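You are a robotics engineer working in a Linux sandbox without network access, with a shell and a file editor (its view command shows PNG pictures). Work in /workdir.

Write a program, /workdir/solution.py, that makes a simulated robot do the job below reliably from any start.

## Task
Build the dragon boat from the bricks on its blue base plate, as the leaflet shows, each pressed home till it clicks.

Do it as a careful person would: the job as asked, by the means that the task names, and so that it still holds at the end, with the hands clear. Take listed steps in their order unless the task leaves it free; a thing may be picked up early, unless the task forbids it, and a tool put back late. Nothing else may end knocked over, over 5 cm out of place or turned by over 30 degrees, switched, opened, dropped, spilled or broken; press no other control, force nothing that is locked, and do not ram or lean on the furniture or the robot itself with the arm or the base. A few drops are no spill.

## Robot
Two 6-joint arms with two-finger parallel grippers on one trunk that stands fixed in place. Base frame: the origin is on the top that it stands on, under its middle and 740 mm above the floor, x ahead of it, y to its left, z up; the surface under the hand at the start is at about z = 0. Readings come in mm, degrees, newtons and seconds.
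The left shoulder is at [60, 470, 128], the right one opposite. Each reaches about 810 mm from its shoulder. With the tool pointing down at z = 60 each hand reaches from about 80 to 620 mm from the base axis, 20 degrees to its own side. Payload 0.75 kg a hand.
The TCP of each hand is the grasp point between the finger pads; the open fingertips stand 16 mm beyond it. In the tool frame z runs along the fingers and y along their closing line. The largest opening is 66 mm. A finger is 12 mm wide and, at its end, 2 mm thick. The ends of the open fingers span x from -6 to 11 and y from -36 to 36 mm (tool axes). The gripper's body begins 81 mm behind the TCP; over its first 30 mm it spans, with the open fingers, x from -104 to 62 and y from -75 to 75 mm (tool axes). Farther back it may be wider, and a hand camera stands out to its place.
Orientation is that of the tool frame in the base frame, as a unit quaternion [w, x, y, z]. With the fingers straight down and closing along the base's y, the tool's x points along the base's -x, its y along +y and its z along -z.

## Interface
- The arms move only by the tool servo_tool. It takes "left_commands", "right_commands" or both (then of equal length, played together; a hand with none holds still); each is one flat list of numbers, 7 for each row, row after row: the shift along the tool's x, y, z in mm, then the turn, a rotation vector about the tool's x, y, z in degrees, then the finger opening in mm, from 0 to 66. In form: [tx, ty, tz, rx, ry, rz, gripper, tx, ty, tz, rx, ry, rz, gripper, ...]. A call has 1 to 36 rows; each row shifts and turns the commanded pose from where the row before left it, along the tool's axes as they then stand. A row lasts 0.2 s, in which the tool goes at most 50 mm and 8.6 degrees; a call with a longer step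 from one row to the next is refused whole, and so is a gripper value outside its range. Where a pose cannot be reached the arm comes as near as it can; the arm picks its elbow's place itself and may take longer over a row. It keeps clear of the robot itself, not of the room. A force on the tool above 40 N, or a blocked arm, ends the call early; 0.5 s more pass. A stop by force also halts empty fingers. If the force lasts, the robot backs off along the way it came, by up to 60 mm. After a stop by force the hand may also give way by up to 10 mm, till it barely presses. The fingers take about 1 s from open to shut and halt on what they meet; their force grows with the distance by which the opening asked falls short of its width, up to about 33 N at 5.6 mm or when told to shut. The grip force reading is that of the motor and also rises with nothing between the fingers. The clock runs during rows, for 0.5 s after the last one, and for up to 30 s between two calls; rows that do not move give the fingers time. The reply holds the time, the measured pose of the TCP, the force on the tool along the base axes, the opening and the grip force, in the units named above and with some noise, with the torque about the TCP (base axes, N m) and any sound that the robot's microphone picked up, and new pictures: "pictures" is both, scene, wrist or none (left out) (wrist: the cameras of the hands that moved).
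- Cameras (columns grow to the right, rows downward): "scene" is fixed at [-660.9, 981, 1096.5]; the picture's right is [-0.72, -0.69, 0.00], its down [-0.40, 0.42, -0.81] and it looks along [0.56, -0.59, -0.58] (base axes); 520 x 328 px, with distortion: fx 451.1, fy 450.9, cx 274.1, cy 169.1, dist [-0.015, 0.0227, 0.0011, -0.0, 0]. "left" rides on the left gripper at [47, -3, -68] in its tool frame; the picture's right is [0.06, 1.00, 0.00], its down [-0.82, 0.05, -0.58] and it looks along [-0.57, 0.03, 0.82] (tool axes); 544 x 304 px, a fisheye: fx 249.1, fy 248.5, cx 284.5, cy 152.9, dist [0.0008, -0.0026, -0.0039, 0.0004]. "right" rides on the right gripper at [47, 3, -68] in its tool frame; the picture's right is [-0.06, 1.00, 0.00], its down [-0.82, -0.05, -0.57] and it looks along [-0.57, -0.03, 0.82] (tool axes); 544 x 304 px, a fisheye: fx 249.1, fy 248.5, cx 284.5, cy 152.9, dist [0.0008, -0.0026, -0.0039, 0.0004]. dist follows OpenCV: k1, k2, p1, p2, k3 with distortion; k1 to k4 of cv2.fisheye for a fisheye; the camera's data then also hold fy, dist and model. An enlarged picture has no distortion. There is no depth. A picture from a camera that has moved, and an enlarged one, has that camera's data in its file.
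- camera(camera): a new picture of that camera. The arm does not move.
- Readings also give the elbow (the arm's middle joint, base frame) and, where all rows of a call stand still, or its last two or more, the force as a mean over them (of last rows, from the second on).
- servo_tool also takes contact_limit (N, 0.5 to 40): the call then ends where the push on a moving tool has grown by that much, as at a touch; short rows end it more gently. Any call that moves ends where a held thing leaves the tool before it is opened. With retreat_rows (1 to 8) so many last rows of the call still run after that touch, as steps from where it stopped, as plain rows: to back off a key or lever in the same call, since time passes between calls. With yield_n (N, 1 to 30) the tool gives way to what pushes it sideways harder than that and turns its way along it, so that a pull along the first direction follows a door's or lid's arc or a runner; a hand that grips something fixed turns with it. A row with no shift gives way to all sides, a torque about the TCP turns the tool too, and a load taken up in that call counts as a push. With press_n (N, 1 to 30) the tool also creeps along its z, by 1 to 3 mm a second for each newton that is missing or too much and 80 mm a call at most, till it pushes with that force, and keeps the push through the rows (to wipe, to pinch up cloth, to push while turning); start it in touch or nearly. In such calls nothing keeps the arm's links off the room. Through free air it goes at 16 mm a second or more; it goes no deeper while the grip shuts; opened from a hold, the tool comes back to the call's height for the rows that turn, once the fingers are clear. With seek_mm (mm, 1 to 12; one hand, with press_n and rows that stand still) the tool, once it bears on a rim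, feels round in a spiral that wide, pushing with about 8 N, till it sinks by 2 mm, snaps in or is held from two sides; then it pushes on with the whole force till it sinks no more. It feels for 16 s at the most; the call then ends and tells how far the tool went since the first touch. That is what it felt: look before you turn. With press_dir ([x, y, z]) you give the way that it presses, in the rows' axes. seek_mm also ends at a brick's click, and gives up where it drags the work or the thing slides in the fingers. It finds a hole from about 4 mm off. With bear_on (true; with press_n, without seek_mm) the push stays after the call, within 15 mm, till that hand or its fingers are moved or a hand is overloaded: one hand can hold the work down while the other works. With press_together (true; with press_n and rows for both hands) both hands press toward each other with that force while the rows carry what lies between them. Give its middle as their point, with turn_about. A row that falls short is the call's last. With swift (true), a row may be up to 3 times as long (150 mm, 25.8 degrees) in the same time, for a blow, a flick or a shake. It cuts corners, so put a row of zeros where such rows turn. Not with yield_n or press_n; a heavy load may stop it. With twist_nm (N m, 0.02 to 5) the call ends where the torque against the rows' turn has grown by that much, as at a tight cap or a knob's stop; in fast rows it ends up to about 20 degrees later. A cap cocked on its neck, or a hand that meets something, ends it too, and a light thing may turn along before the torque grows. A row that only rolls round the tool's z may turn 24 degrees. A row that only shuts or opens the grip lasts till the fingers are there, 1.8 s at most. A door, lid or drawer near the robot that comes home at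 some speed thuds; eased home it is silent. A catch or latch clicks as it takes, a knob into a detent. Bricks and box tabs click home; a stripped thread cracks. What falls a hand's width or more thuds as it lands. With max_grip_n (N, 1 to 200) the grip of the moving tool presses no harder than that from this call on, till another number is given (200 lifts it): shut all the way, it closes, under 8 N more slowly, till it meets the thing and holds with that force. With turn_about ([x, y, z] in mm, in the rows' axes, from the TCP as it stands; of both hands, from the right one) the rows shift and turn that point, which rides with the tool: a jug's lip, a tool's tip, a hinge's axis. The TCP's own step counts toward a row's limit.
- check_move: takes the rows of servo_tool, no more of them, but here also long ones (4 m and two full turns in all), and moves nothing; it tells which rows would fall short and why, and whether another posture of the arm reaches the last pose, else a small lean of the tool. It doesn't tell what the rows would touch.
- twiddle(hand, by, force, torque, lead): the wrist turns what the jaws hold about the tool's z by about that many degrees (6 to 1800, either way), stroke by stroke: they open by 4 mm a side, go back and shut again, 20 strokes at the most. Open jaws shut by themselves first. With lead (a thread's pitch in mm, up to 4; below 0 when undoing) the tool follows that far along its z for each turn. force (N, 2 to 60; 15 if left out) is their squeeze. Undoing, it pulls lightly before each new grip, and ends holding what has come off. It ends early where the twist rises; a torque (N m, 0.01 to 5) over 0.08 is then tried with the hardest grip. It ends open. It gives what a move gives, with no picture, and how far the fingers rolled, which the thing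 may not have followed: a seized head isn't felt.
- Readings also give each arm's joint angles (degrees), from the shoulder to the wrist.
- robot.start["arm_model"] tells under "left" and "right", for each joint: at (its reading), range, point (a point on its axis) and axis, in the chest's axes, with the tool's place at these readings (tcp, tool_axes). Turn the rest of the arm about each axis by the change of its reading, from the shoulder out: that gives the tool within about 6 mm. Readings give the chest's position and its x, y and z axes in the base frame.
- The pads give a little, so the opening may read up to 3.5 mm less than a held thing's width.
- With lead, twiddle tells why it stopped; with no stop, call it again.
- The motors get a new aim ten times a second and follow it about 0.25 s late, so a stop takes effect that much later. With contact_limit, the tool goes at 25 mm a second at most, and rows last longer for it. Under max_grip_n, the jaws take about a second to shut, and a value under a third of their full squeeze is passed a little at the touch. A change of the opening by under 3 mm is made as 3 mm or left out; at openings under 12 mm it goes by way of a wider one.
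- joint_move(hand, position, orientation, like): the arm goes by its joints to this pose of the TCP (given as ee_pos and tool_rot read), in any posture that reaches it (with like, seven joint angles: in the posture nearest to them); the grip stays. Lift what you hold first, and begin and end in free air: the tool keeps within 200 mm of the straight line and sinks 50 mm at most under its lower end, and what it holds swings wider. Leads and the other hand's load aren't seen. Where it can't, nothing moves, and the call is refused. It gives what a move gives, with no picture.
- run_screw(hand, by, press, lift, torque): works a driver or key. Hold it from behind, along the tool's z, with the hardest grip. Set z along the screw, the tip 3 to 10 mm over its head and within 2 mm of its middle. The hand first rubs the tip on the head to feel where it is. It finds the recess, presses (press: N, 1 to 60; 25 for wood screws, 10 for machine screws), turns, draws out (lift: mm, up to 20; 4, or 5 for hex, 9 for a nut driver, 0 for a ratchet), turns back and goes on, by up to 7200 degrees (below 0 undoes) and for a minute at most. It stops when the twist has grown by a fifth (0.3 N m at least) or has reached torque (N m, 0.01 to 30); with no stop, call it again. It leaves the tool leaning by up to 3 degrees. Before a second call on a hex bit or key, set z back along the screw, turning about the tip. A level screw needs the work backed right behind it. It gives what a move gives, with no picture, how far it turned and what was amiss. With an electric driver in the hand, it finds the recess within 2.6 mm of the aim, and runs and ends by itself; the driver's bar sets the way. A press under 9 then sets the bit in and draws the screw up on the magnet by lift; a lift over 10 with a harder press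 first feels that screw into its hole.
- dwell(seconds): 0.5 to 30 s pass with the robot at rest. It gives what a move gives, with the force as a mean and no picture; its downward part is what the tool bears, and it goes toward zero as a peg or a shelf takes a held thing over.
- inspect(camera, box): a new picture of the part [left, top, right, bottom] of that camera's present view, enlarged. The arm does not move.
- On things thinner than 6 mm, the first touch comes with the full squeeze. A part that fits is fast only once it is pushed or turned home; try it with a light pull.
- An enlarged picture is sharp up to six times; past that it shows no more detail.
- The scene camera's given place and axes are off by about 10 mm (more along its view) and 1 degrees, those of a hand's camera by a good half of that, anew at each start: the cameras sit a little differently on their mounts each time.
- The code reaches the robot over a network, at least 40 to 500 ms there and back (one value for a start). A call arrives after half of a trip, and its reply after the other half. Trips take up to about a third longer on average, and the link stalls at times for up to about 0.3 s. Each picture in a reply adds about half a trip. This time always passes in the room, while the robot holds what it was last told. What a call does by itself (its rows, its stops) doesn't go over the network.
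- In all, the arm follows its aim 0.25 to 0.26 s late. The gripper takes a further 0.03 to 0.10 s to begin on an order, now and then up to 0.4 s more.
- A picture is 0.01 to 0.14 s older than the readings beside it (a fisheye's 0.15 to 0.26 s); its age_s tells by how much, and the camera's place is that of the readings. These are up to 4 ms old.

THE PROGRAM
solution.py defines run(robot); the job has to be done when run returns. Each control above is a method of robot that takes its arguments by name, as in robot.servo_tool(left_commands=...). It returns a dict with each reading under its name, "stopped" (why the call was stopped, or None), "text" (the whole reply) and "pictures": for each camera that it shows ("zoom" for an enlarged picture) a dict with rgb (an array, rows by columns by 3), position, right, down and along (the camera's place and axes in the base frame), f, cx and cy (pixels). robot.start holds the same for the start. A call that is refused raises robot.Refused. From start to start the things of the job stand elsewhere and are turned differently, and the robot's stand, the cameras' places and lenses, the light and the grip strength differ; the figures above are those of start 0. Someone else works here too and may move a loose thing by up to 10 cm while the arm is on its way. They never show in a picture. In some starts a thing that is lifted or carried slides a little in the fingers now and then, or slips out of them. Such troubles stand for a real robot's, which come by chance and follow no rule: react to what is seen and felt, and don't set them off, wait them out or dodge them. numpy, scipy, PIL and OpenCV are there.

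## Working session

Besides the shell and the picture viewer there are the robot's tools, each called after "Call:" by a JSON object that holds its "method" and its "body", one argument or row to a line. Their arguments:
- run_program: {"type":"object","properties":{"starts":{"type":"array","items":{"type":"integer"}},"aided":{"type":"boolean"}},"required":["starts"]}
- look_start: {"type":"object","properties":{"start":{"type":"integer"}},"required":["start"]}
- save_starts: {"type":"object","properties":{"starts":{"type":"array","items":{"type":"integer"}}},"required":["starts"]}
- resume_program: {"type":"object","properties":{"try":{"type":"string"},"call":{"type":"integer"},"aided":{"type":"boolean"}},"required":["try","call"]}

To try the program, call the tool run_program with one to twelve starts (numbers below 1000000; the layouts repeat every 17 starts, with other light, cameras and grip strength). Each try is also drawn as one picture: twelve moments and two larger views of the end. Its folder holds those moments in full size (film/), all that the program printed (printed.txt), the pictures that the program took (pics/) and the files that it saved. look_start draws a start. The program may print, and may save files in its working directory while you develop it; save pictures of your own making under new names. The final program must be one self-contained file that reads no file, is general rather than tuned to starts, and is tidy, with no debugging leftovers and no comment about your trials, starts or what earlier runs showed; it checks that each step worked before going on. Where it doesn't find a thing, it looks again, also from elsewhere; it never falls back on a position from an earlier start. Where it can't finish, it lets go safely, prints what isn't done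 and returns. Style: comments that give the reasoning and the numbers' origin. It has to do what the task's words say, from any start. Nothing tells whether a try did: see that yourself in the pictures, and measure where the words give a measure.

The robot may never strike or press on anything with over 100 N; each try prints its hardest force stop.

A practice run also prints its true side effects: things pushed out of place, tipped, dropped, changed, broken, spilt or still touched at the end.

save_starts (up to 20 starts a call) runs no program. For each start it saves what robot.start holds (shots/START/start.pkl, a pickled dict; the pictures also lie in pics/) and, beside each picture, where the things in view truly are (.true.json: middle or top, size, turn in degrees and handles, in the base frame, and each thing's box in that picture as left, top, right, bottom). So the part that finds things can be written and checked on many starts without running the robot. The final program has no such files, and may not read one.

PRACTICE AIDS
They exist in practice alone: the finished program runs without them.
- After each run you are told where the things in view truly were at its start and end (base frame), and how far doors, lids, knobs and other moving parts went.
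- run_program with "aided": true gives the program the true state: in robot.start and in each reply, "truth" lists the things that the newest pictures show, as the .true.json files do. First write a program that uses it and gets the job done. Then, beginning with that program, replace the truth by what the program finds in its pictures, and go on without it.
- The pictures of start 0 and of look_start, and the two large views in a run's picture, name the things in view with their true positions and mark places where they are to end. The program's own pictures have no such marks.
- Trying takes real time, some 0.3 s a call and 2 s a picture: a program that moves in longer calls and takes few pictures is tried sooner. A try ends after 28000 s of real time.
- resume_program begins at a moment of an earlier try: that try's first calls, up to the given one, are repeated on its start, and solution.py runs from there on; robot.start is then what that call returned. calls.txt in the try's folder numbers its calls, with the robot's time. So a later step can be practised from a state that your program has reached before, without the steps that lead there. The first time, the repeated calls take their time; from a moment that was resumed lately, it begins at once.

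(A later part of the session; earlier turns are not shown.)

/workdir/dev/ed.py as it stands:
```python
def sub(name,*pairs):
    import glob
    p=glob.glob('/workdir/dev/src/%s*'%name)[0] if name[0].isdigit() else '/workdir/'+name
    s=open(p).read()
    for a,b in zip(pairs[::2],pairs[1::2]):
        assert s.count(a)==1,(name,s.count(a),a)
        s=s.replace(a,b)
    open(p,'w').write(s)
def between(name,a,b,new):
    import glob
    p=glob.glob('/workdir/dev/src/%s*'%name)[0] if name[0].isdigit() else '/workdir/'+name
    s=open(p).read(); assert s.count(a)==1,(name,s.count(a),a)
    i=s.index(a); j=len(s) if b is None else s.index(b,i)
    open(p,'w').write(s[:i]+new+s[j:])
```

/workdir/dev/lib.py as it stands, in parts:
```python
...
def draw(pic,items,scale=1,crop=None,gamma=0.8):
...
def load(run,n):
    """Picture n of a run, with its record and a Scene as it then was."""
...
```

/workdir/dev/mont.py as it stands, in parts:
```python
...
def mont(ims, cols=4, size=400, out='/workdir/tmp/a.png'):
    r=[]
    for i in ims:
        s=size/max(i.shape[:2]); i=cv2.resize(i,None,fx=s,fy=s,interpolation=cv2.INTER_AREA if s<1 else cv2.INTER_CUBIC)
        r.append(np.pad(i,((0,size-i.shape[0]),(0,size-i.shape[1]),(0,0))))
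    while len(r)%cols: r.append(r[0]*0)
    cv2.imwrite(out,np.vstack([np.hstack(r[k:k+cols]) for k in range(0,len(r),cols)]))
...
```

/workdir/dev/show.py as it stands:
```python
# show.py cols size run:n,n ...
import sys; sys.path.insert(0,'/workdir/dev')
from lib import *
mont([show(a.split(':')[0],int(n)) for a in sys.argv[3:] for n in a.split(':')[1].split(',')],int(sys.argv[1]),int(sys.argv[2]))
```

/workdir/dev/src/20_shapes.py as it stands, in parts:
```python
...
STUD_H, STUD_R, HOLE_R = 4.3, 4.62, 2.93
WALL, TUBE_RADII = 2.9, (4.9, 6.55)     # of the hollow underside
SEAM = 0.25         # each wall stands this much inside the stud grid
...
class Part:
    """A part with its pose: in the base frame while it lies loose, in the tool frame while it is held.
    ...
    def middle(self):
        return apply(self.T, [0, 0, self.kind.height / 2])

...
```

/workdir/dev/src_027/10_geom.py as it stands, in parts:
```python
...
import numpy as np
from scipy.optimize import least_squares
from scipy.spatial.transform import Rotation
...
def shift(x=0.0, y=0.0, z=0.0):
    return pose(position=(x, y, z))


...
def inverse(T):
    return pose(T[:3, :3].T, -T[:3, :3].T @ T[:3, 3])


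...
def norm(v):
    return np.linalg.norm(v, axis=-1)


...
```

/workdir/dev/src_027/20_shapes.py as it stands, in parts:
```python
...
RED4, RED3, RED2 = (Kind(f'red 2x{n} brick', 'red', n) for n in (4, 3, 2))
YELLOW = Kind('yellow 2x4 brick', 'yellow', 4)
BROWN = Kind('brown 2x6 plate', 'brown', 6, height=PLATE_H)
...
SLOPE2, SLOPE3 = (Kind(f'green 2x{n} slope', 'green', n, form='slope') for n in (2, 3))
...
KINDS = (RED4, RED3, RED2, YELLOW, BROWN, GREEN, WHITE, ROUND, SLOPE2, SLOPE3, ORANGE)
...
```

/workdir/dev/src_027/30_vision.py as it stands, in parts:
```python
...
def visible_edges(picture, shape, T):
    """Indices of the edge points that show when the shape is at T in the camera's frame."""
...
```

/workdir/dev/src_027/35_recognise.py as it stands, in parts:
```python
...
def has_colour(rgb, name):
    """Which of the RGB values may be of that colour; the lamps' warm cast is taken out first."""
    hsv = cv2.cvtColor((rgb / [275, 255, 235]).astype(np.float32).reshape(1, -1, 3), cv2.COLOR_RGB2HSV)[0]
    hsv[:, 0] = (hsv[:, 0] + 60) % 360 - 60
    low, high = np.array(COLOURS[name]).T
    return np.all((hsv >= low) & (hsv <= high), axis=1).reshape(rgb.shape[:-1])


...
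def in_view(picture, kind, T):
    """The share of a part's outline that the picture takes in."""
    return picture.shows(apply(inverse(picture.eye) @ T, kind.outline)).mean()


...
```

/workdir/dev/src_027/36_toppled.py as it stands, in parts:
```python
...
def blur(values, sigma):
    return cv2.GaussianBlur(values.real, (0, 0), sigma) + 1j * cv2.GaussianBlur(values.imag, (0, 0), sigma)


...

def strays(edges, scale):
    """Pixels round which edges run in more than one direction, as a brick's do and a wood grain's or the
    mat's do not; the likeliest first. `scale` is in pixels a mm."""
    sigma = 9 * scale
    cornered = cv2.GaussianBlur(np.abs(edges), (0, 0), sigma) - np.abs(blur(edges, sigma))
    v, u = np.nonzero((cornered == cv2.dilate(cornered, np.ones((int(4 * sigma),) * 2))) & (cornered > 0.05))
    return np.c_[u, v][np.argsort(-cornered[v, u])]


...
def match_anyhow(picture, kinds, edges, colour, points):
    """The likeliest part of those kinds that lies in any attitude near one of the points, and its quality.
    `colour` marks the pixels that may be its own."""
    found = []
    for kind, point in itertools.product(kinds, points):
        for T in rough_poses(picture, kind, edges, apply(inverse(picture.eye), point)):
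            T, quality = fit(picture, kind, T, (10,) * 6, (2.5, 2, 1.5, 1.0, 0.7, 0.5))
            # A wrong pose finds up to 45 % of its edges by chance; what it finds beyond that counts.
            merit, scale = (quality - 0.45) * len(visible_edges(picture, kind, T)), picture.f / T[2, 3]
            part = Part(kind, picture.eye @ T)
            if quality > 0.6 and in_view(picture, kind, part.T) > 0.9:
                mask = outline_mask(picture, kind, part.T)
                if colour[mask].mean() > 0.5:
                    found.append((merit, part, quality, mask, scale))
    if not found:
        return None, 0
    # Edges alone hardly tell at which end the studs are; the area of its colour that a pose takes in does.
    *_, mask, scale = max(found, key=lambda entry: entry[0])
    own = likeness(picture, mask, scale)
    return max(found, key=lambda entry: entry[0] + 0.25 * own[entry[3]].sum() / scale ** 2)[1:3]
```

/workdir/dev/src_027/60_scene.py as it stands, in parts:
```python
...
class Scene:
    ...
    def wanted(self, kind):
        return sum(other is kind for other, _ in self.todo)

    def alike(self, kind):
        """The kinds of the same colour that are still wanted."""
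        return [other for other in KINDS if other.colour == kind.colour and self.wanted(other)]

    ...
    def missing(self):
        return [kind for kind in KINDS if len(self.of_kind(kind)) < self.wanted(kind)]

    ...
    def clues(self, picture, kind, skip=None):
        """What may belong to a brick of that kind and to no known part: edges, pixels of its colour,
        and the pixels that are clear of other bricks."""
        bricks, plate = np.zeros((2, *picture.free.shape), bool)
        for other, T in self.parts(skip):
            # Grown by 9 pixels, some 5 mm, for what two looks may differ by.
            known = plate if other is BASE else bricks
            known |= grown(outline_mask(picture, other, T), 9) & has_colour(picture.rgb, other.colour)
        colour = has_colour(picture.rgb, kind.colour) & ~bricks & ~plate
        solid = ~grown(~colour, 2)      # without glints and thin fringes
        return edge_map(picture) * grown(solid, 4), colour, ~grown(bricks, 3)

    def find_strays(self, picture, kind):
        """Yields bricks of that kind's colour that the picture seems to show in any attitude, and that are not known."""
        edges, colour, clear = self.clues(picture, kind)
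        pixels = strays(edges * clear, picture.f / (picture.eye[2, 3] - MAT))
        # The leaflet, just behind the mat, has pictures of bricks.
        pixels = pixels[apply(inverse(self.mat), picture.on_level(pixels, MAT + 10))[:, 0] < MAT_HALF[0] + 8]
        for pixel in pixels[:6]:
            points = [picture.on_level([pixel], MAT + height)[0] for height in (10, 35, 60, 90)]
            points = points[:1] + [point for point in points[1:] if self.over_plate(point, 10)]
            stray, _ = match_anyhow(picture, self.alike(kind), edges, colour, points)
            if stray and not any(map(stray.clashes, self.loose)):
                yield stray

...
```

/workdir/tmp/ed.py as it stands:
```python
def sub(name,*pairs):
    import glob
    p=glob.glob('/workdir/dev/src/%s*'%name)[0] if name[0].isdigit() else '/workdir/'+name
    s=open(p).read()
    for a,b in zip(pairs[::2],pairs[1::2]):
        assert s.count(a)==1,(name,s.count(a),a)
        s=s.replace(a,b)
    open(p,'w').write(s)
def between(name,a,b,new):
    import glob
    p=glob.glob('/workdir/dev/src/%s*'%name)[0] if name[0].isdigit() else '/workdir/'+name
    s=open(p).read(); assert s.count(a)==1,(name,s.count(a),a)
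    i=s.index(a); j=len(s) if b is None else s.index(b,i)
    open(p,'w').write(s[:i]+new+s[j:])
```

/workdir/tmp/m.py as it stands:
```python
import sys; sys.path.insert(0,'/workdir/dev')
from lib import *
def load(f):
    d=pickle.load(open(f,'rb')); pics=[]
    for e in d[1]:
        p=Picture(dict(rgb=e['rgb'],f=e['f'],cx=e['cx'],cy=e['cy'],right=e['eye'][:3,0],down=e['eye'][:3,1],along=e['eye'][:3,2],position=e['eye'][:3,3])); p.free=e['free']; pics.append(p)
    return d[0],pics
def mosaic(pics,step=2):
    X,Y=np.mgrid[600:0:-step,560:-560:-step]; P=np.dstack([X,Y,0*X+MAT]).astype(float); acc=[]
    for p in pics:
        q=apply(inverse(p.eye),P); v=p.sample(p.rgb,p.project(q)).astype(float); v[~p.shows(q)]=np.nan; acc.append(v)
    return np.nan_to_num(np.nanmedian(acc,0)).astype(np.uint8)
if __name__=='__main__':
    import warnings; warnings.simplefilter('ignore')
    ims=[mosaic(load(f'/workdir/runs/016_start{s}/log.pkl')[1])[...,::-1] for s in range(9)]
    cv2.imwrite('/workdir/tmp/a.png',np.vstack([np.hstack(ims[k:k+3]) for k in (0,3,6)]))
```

View /workdir/tmp/a.png

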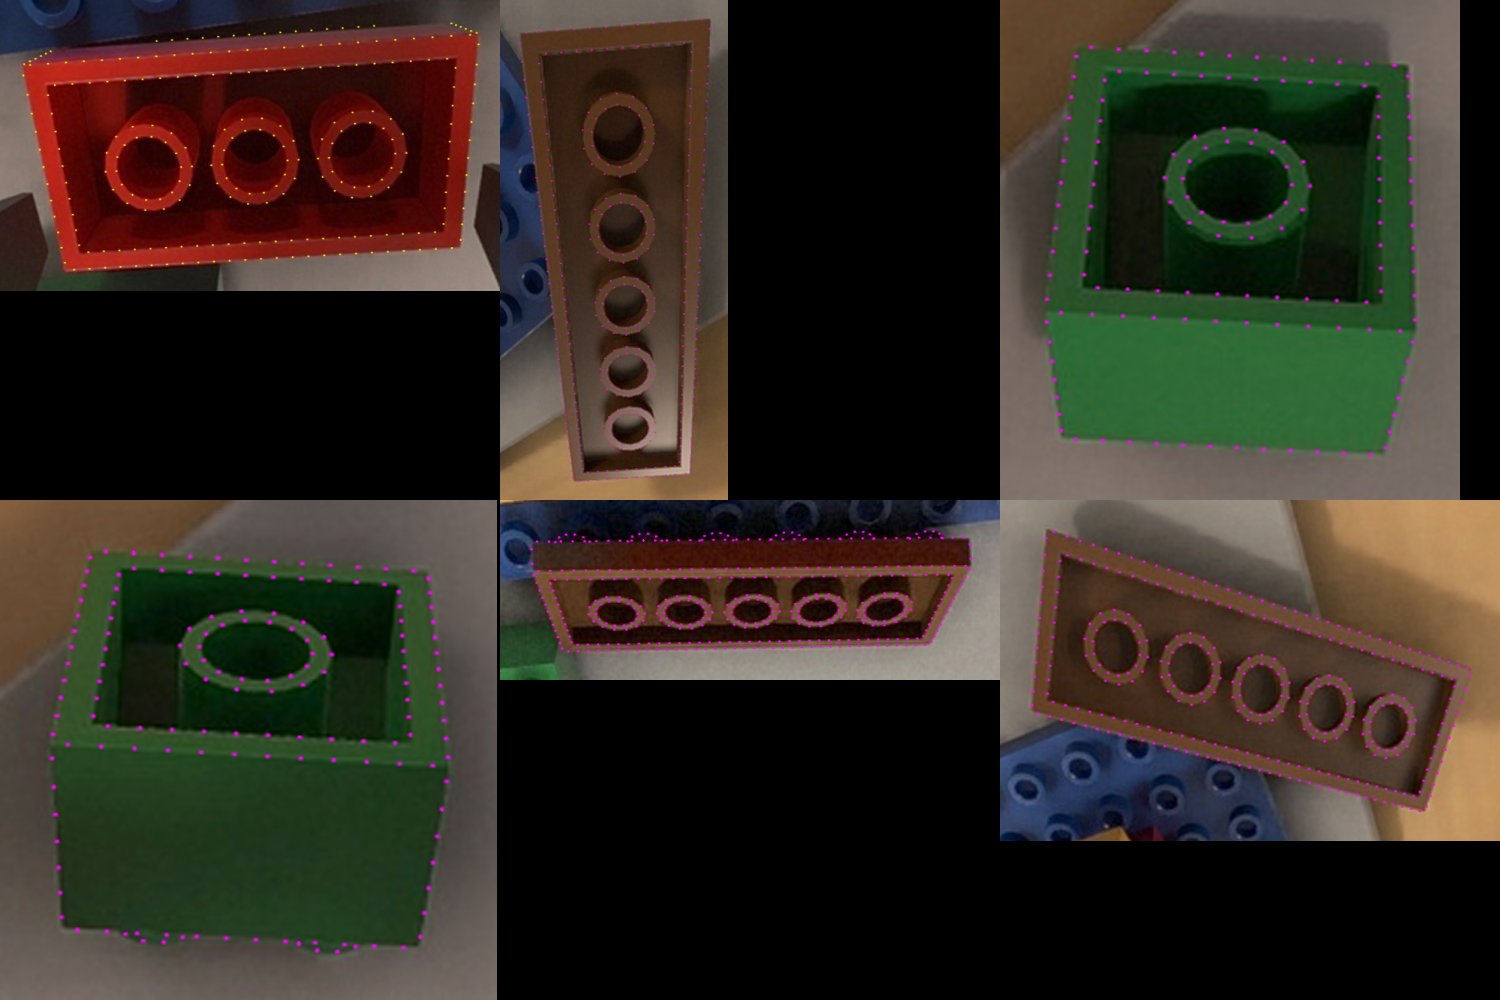

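```bash
cd /workdir; cat > tmp/e.py <<'E'
exec(open('/workdir/dev/ed.py').read())
sub('20','(4.9, 6.55)','(4.7, 6.55)')
E
python tmp/e.py; cat > tmp/u3.py <<'E'
exec(open('/workdir/dev/lib.py').read())
import os
for run,lo,hi,kind in (('027_start20',374,392,YELLOW),('027_start22',387,412,YELLOW),('027_start19',610,640,BROWN),('027_start46',343,365,RED4),('027_start31',657,690,SLOPE2),('027_start58',395,410,BROWN)):
    for n in range(lo,hi):
        if not os.path.exists('runs/%s/p%04d.jpg'%(run,n)): continue
        p,m,sc=load(run,n); t=time.time()
        if kind not in sc.missing(): continue
        print(run,n,[(f.kind.name,f.middle,f.T[:3,2]) for f in sc.find_strays(p,kind)],'%.1f'%(time.time()-t),flush=True)
E
python tmp/u3.py; cat tmp/pl.py | head -40
```

```text
027_start20 376 [] 3.4
027_start20 378 [] 4.3
027_start20 380 [] 6.2
027_start20 383 [] 3.4
027_start20 385 [] 3.3
027_start20 387 [] 0.9
027_start20 389 [] 2.4
027_start20 391 [] 7.2
027_start22 390 [] 3.4
027_start22 392 [] 0.3
027_start22 394 [] 2.3
027_start22 396 [] 0.9
027_start22 398 [] 0.3
027_start22 400 [] 1.1
027_start22 403 [] 5.8
027_start22 405 [] 3.4
027_start22 407 [] 3.8
027_start22 410 [] 3.5
027_start19 613 [('brown 2x6 plate', array([246.52,  -5.99,  47.37]), array([ 0.75, -0.03,  0.66])), ('brown 2x6 plate', array([156.65, -17.61,  12.58]), array([ 0.99,  0.01, -0.17]))] 9.2
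027_start19 616 [('brown 2x6 plate', array([246.58,  -6.09,  49.1 ]), array([ 0.75, -0.02,  0.66])), ('brown 2x6 plate', array([157.39, -18.24,  13.54]), array([ 0.98,  0.02, -0.2 ]))] 10.8
027_start19 619 [('brown 2x6 plate', array([244.09,  -5.87,  49.71]), array([0.78, 0.  , 0.63]))] 8.8
027_start19 622 [('brown 2x6 plate', array([259.48,  -2.52,  13.88]), array([-0.46, -0.81, -0.36])), ('brown 2x6 plate', array([157.77, -23.81,  33.42]), array([ 1.  ,  0.01, -0.06])), ('brown 2x6 plate', array([156.67,  58.75,  34.28]), array([ 1.  ,  0.01, -0.06]))] 9.1
027_start19 624 [('brown 2x6 plate', array([264.03,  -0.38,  18.69]), array([-0.6 , -0.64, -0.49]))] 13.3
027_start19 627 [] 6.3
027_start19 632 [('brown 2x6 plate', array([250.93, -48.2 , 142.98]), array([-0.24, -0.01,  0.97]))] 8.1
027_start19 636 [('brown 2x6 plate', array([229.54,  -7.12,  72.83]), array([ 0.87, -0.04,  0.49])), ('brown 2x6 plate', array([154.38,  59.05,  39.62]), array([1.  , 0.01, 0.01]))] 8.8
027_start19 638 [] 7.1
027_start46 345 [('red 2x3 brick', array([346.96, 102.23,  16.68]), array([0.  , 0.01, 1.  ]))] 2.4
027_start46 348 [('red 2x4 brick', array([256.58, -44.03,  22.1 ]), array([ 0.  ,  0.01, -1.  ])), ('red 2x4 brick', array([256.71, -44.32,  22.55]), array([ 0.01,  0.  , -1.  ]))] 4.0
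027_start46 351 [('red 2x3 brick', array([256.78, -52.28,  22.21]), array([ 0.01, -0.  , -1.  ]))] 6.1
027_start46 356 [] 0.3
027_start46 358 [] 0.3
027_start46 360 [] 0.3
027_start46 362 [('red 2x3 brick', array([344.35, 103.03,  16.78]), array([0., 0., 1.])), ('red 2x3 brick', array([344.36, 102.99,  16.71]), array([0., 0., 1.]))] 3.9
027_start46 364 [] 0.3
027_start31 659 [] 0.3
027_start31 661 [] 0.3
027_start31 663 [] 0.3
027_start31 665 [('green 2x2 slope', array([424.62, 146.54,  -0.2 ]), array([ 0.3 , -0.7 ,  0.65]))] 2.0
027_start31 668 [('green 2x2 brick', array([423.1 , 152.83,  18.87]), array([0.  , 0.01, 1.  ]))] 2.7
027_start31 670 [] 0.3
027_start31 672 [] 0.3
027_start31 675 [] 0.3
027_start31 677 [] 0.3
027_start31 679 [] 0.3
027_start31 682 [] 0.3
027_start31 684 [] 0.3
027_start31 687 [] 0.3
027_start58 397 [('brown 2x6 plate', array([284.19, -76.83,  34.41]), array([ 0.99, -0.11, -0.05]))] 4.0
027_start58 399 [('brown 2x6 plate', array([273.4 , -73.43,  38.79]), array([-0.9 ,  0.11, -0.43]))] 18.4
027_start58 401 [('brown 2x6 plate', array([260.43, -63.52,  68.03]), array([-0.9 ,  0.11, -0.43])), ('brown 2x6 plate', array([290.93, -49.76,  12.2 ]), array([-0.89,  0.1 , -0.44])), ('brown 2x6 plate', array([272.33, -41.16,  48.63]), array([-0.9 ,  0.11, -0.43]))] 13.2
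027_start58 404 [('brown 2x6 plate', array([290.26, -49.6 ,  -5.49]), array([-0.95,  0.11, -0.29]))] 8.5
027_start58 407 [('brown 2x6 plate', array([274.19, -60.31,  25.82]), array([-0.9 ,  0.11,  0.42])), ('brown 2x6 plate', array([283.03, -53.53,  22.49]), array([-0.48,  0.05, -0.88])), ('brown 2x6 plate', array([493.58,  -3.19,   3.12]), array([0.89, 0.02, 0.45]))] 7.1
027_start58 409 [('brown 2x6 plate', array([285.05, -27.01,  27.76]), array([-0.87,  0.1 , -0.48])), ('brown 2x6 plate', array([278.47, -62.55,  32.87]), array([-0.91,  0.1 , -0.39]))] 9.6
import sys; sys.path.insert(0,'/workdir/tmp')
from m import *
class R: start=pickle.load(open('/workdir/shots/7/start.pkl','rb')); Refused=Exception
b=Builder(R); sc=b.scene
d,pics=load('/workdir/runs/017_start7/log.pkl'); sc.plate=d
for p in pics: sc.note_bricks(p)
sc.mat=find_mat(pics)
t=time.time()
for i,p in enumerate(pics):
    for s in sc.find_strays(p,ORANGE): print(i,s.middle,s.T[2,:3],s.T[:3,2]); st=s
print('t',time.time()-t)
arm=b.nearest(st.middle); yaw=(np.degrees(np.arctan2(st.T[1,2],st.T[0,2]))-arm.outward(st.middle)+90)%180-90
for y in (yaw,yaw+180):
    print(y,[(int(arm.reaches(T)),round(T[2,3]),round(sc.room([T],hand_points(66))[0])) for T in arm.viewpoints(st.middle,200,y,(0,-25))])
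sc.add_loose(st)
def cycle(st):
  for k in range(5):
    t=time.time(); h=choose_hold(sc,b.arms,[st],sc.plate); G=h.T@h.grip; place=sc.plate@sc.slot_for(st.kind)
    print(' hold',st.kind.name,h.arm.side,'lean %.0f tilt %.0f'%(lean(h.T),tilt_of(G)),'on',h.gets_on(place),'room %.1f'%opening_for(sc,G,width_in(st.kind,h.grip),st)[1],h.arm.backward(G).round(),'%.1fs'%(time.time()-t))
    if quarters(h.T)==0 and h.gets_on(place): sc.loose.remove(st); return
    sc.loose.remove(st); a=h.arm; a.load=Part(st.kind,inverse(h.grip)); a.joints=a.backward(G)
    t=time.time(); r=choose_spot(sc,b.arms,a,sc.plate); a.load=None
    if r is None: print('  NO SPOT'); return
    print('  spot',r[0][:3,3].round(),'lean %.0f->%.0f tilt %.0f'%(lean(r[0]),lean(r[1]),tilt_of(r[0]@h.grip)),a.backward(r[0]@h.grip).round(),'%.1fs'%(time.time()-t))
    st=Part(st.kind,r[1]); sc.loose.append(st)
cycle(st)
sc.loose=sc.loose[::2]
for kind,att in ((YELLOW,turn(x=90)),(YELLOW,turn(x=180)),(BROWN,turn(x=180)),(ROUND,turn(x=90)@turn(z=20)),(SLOPE3,turn(x=90)),(SLOPE2,turn(y=150)),(GREEN,turn(y=90))):
    sc.loose=[q for q in sc.loose if norm(q.middle-[300,150,20])>70]
    T=flat(300,150,MAT-apply(att,kind.extremes)[:,2].min(),40)@att; st=Part(kind,T); sc.loose.append(st); cycle(st); print()
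```

```bash
cd /workdir; python dev/show.py 4 400 027_start20:376,378 027_start22:392,403 027_start19:613 027_start31:659,661 027_start58:397
```

```text
(no output)
```

View /workdir/tmp/a.png

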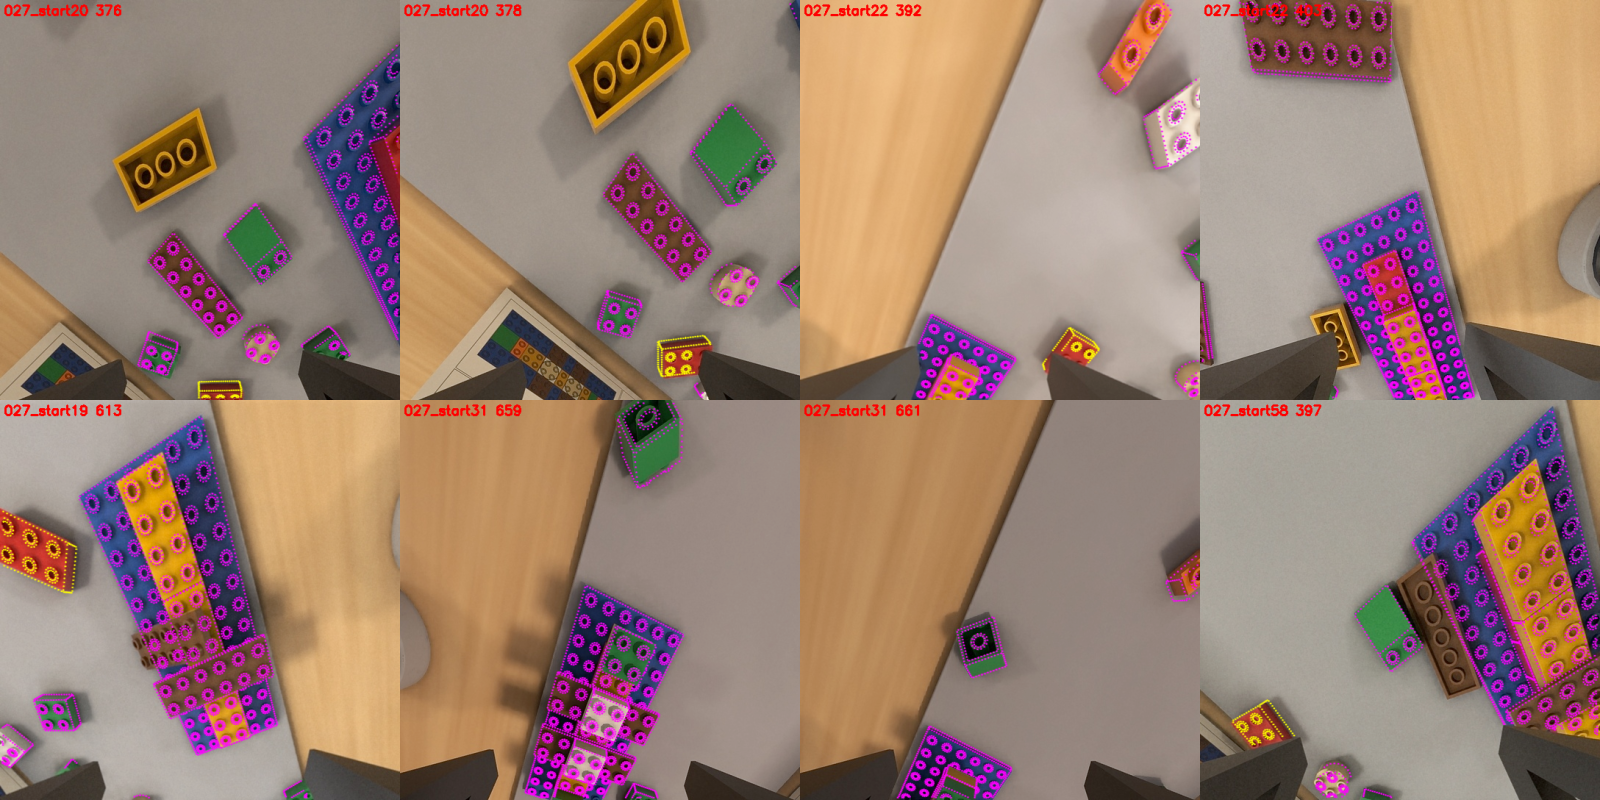

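```bash
cd /workdir; cat > tmp/e.py <<'E'
exec(open('/workdir/dev/ed.py').read())
sub('10','from scipy.optimize','from scipy.ndimage import binary_fill_holes\nfrom scipy.optimize')
sub('36','''def strays(edges, scale):
    """Pixels round which edges run in more than one direction, as a brick's do and a wood grain's or the
    mat's do not; the likeliest first. `scale` is in pixels a mm."""
    sigma = 9 * scale
    cornered = cv2.GaussianBlur(np.abs(edges), (0, 0), sigma) - np.abs(blur(edges, sigma))
    v, u = np.nonzero((cornered == cv2.dilate(cornered, np.ones((int(4 * sigma),) * 2))) & (cornered > 0.05))
''','''def strays(edges, kind, scale):
    """Pixels round which edges run in more than one direction, as a brick's do and a wood grain's or the
    mat's do not; the likeliest first. `scale` is in pixels a mm."""
    cornered = cv2.GaussianBlur(np.abs(edges), (0, 0), 9 * scale) - np.abs(blur(edges, 9 * scale))
    # Spread over the brick's length, its two ends and all between them make one peak.
    cornered = cv2.GaussianBlur(cornered * (cornered > 0.04), (0, 0), 0.6 * kind.half[0] * scale)
    v, u = np.nonzero((cornered == cv2.dilate(cornered, np.ones((int(36 * scale),) * 2))) & (cornered > 0.01))
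''','''    """The likeliest part of those kinds that lies in any attitude near one of the points, and its quality.
    `colour` marks the pixels that may be its own."""''','''    """The likeliest part of those kinds that lies in any attitude near one of the points, and its quality.
    The first kind is the one expected, and wins a tie. `colour` marks the pixels that may be its own."""''',
'''            part = Part(kind, picture.eye @ T)
''','''            merit, part = merit * (1.15 if kind is kinds[0] else 1), Part(kind, picture.eye @ T)
''')
sub('60','''        """The kinds of the same colour that are still wanted."""
        return [other for other in KINDS if other.colour == kind.colour and self.wanted(other)]''',
'''        """A kind, and then the others of its colour that are still wanted."""
        return [kind] + [other for other in KINDS
                         if other is not kind and other.colour == kind.colour and self.wanted(other)]''',
'''        colour = has_colour(picture.rgb, kind.colour) & ~bricks & ~plate
''','''        # The hollow of a brick that lies on its back is too dark to show its colour.
        colour = binary_fill_holes(has_colour(picture.rgb, kind.colour)) & ~bricks & ~plate
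''','strays(edges * clear, picture.f','strays(edges * clear, kind, picture.f')
E
python tmp/e.py; cat > tmp/u3.py <<'E'
exec(open('/workdir/dev/lib.py').read())
import os
_m=match_anyhow; QQ=[0]
def match_anyhow(*a):
    r=_m(*a); QQ[0]=r[1]; return r
for run,lo,hi,kind,tr in (('027_start20',374,386,YELLOW,(320,-169,21)),('027_start22',400,422,YELLOW,(284,-17,21)),('027_start19',610,640,BROWN,(247,-7,49)),('027_start46',343,355,RED4,(254,-42,21)),('027_start31',590,605,SLOPE2,(185,195,15)),('027_start58',395,410,BROWN,(275,-53,21)),('027_start42',460,470,BROWN,(171,-108,20))):
    for n in range(lo,hi):
        if not os.path.exists('runs/%s/p%04d.jpg'%(run,n)): continue
        p,m,sc=load(run,n); t=time.time()
        if kind not in sc.missing(): continue
        print(run[3:],n,'view %.1f'%in_view(p,kind,shift(*tr)),[('%s d%.0f q%.2f z%.0f n%d'%(f.kind.name[-9:],norm(f.middle-tr),QQ[0],f.middle[2],len(visible_edges(p,f.kind,inverse(p.eye)@f.T)))) for f in sc.find_strays(p,kind)],'%.1f'%(time.time()-t),flush=True)
E
python tmp/u3.py
```

```text
_start20 376 view 1.0 ['2x4 brick d3 q0.98 z23 n224'] 1.4
_start20 378 view 0.8 ['2x4 brick d3 q0.87 z22 n243'] 1.3
_start20 380 view 1.0 ['2x4 brick d2 q0.97 z21 n250'] 2.6
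_start20 383 view 0.5 [] 0.8
_start20 385 view 1.0 ['2x4 brick d3 q0.98 z23 n263'] 1.4
_start22 400 view 0.5 [] 0.7
_start22 403 view 0.6 [] 5.4
_start22 405 view 0.0 [] 4.1
_start22 407 view 0.0 [] 4.1
_start22 410 view 0.0 [] 2.1
_start22 412 view 0.0 [] 0.5
_start22 414 view 0.6 [] 0.8
_start22 418 view 1.0 ['2x4 brick d6 q0.91 z24 n282'] 2.3
_start22 420 view 0.1 [] 0.3
_start19 613 view 1.0 ['2x6 plate d2 q0.68 z48 n444', '2x6 plate d97 q0.68 z14 n154'] 6.1
_start19 616 view 1.0 ['2x6 plate d1 q0.71 z49 n466', '2x6 plate d94 q0.63 z19 n155'] 6.8
_start19 619 view 1.0 [] 4.5
_start19 622 view 1.0 ['2x6 plate d32 q0.63 z19 n178', '2x6 plate d96 q0.62 z17 n181'] 6.3
_start19 624 view 1.0 ['2x6 plate d3 q0.84 z46 n100'] 6.6
_start19 627 view 1.0 [] 1.9
_start19 632 view 1.0 [] 2.3
_start19 636 view 1.0 ['2x6 plate d97 q0.61 z19 n178'] 6.0
_start19 638 view 1.0 ['2x6 plate d29 q0.62 z24 n138'] 4.7
_start46 345 view 1.0 ['2x3 brick d172 q0.84 z17 n282'] 1.8
_start46 348 view 1.0 ['2x4 brick d4 q0.94 z23 n282'] 2.1
_start46 351 view 1.0 ['2x4 brick d4 q0.95 z23 n263'] 6.6
_start31 598 view 0.1 [] 0.3
_start31 601 view 1.0 ['2x2 slope d6 q0.91 z17 n148'] 2.8
_start31 604 view 1.0 ['2x2 slope d5 q0.96 z17 n132'] 2.9
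_start58 397 view 1.0 ['2x6 plate d8 q0.97 z22 n372'] 1.5
_start58 399 view 1.0 [] 4.7
_start58 401 view 1.0 ['2x6 plate d8 q0.94 z22 n396'] 5.1
_start58 404 view 1.0 ['2x6 plate d41 q0.65 z57 n178'] 5.0
_start58 407 view 0.8 ['2x6 plate d8 q0.85 z22 n330'] 2.0
_start58 409 view 1.0 ['2x6 plate d28 q0.61 z49 n160'] 4.9
_start42 465 view 0.8 ['2x6 plate d51 q0.70 z64 n178', '2x6 plate d143 q0.61 z46 n180'] 4.1
_start42 468 view 1.0 ['2x6 plate d3 q0.95 z21 n372'] 4.1
```

```bash
cd /workdir; cat > tmp/u4.py <<'E'
exec(open('/workdir/dev/lib.py').read())
ims=[]
for run,n,kind in (('027_start19',613,BROWN),('027_start19',616,BROWN),('027_start19',619,BROWN),('027_start19',624,BROWN),('027_start58',399,BROWN),('027_start58',404,BROWN)):
    p,m,sc=load(run,n); f=list(sc.find_strays(p,kind))
    ims.append(draw(p,[(q.kind,inverse(p.eye)@q.T) for q in f],2,gamma=0.7))
mont(ims,3,600)
E
python tmp/u4.py
```

```text
(no output)
```

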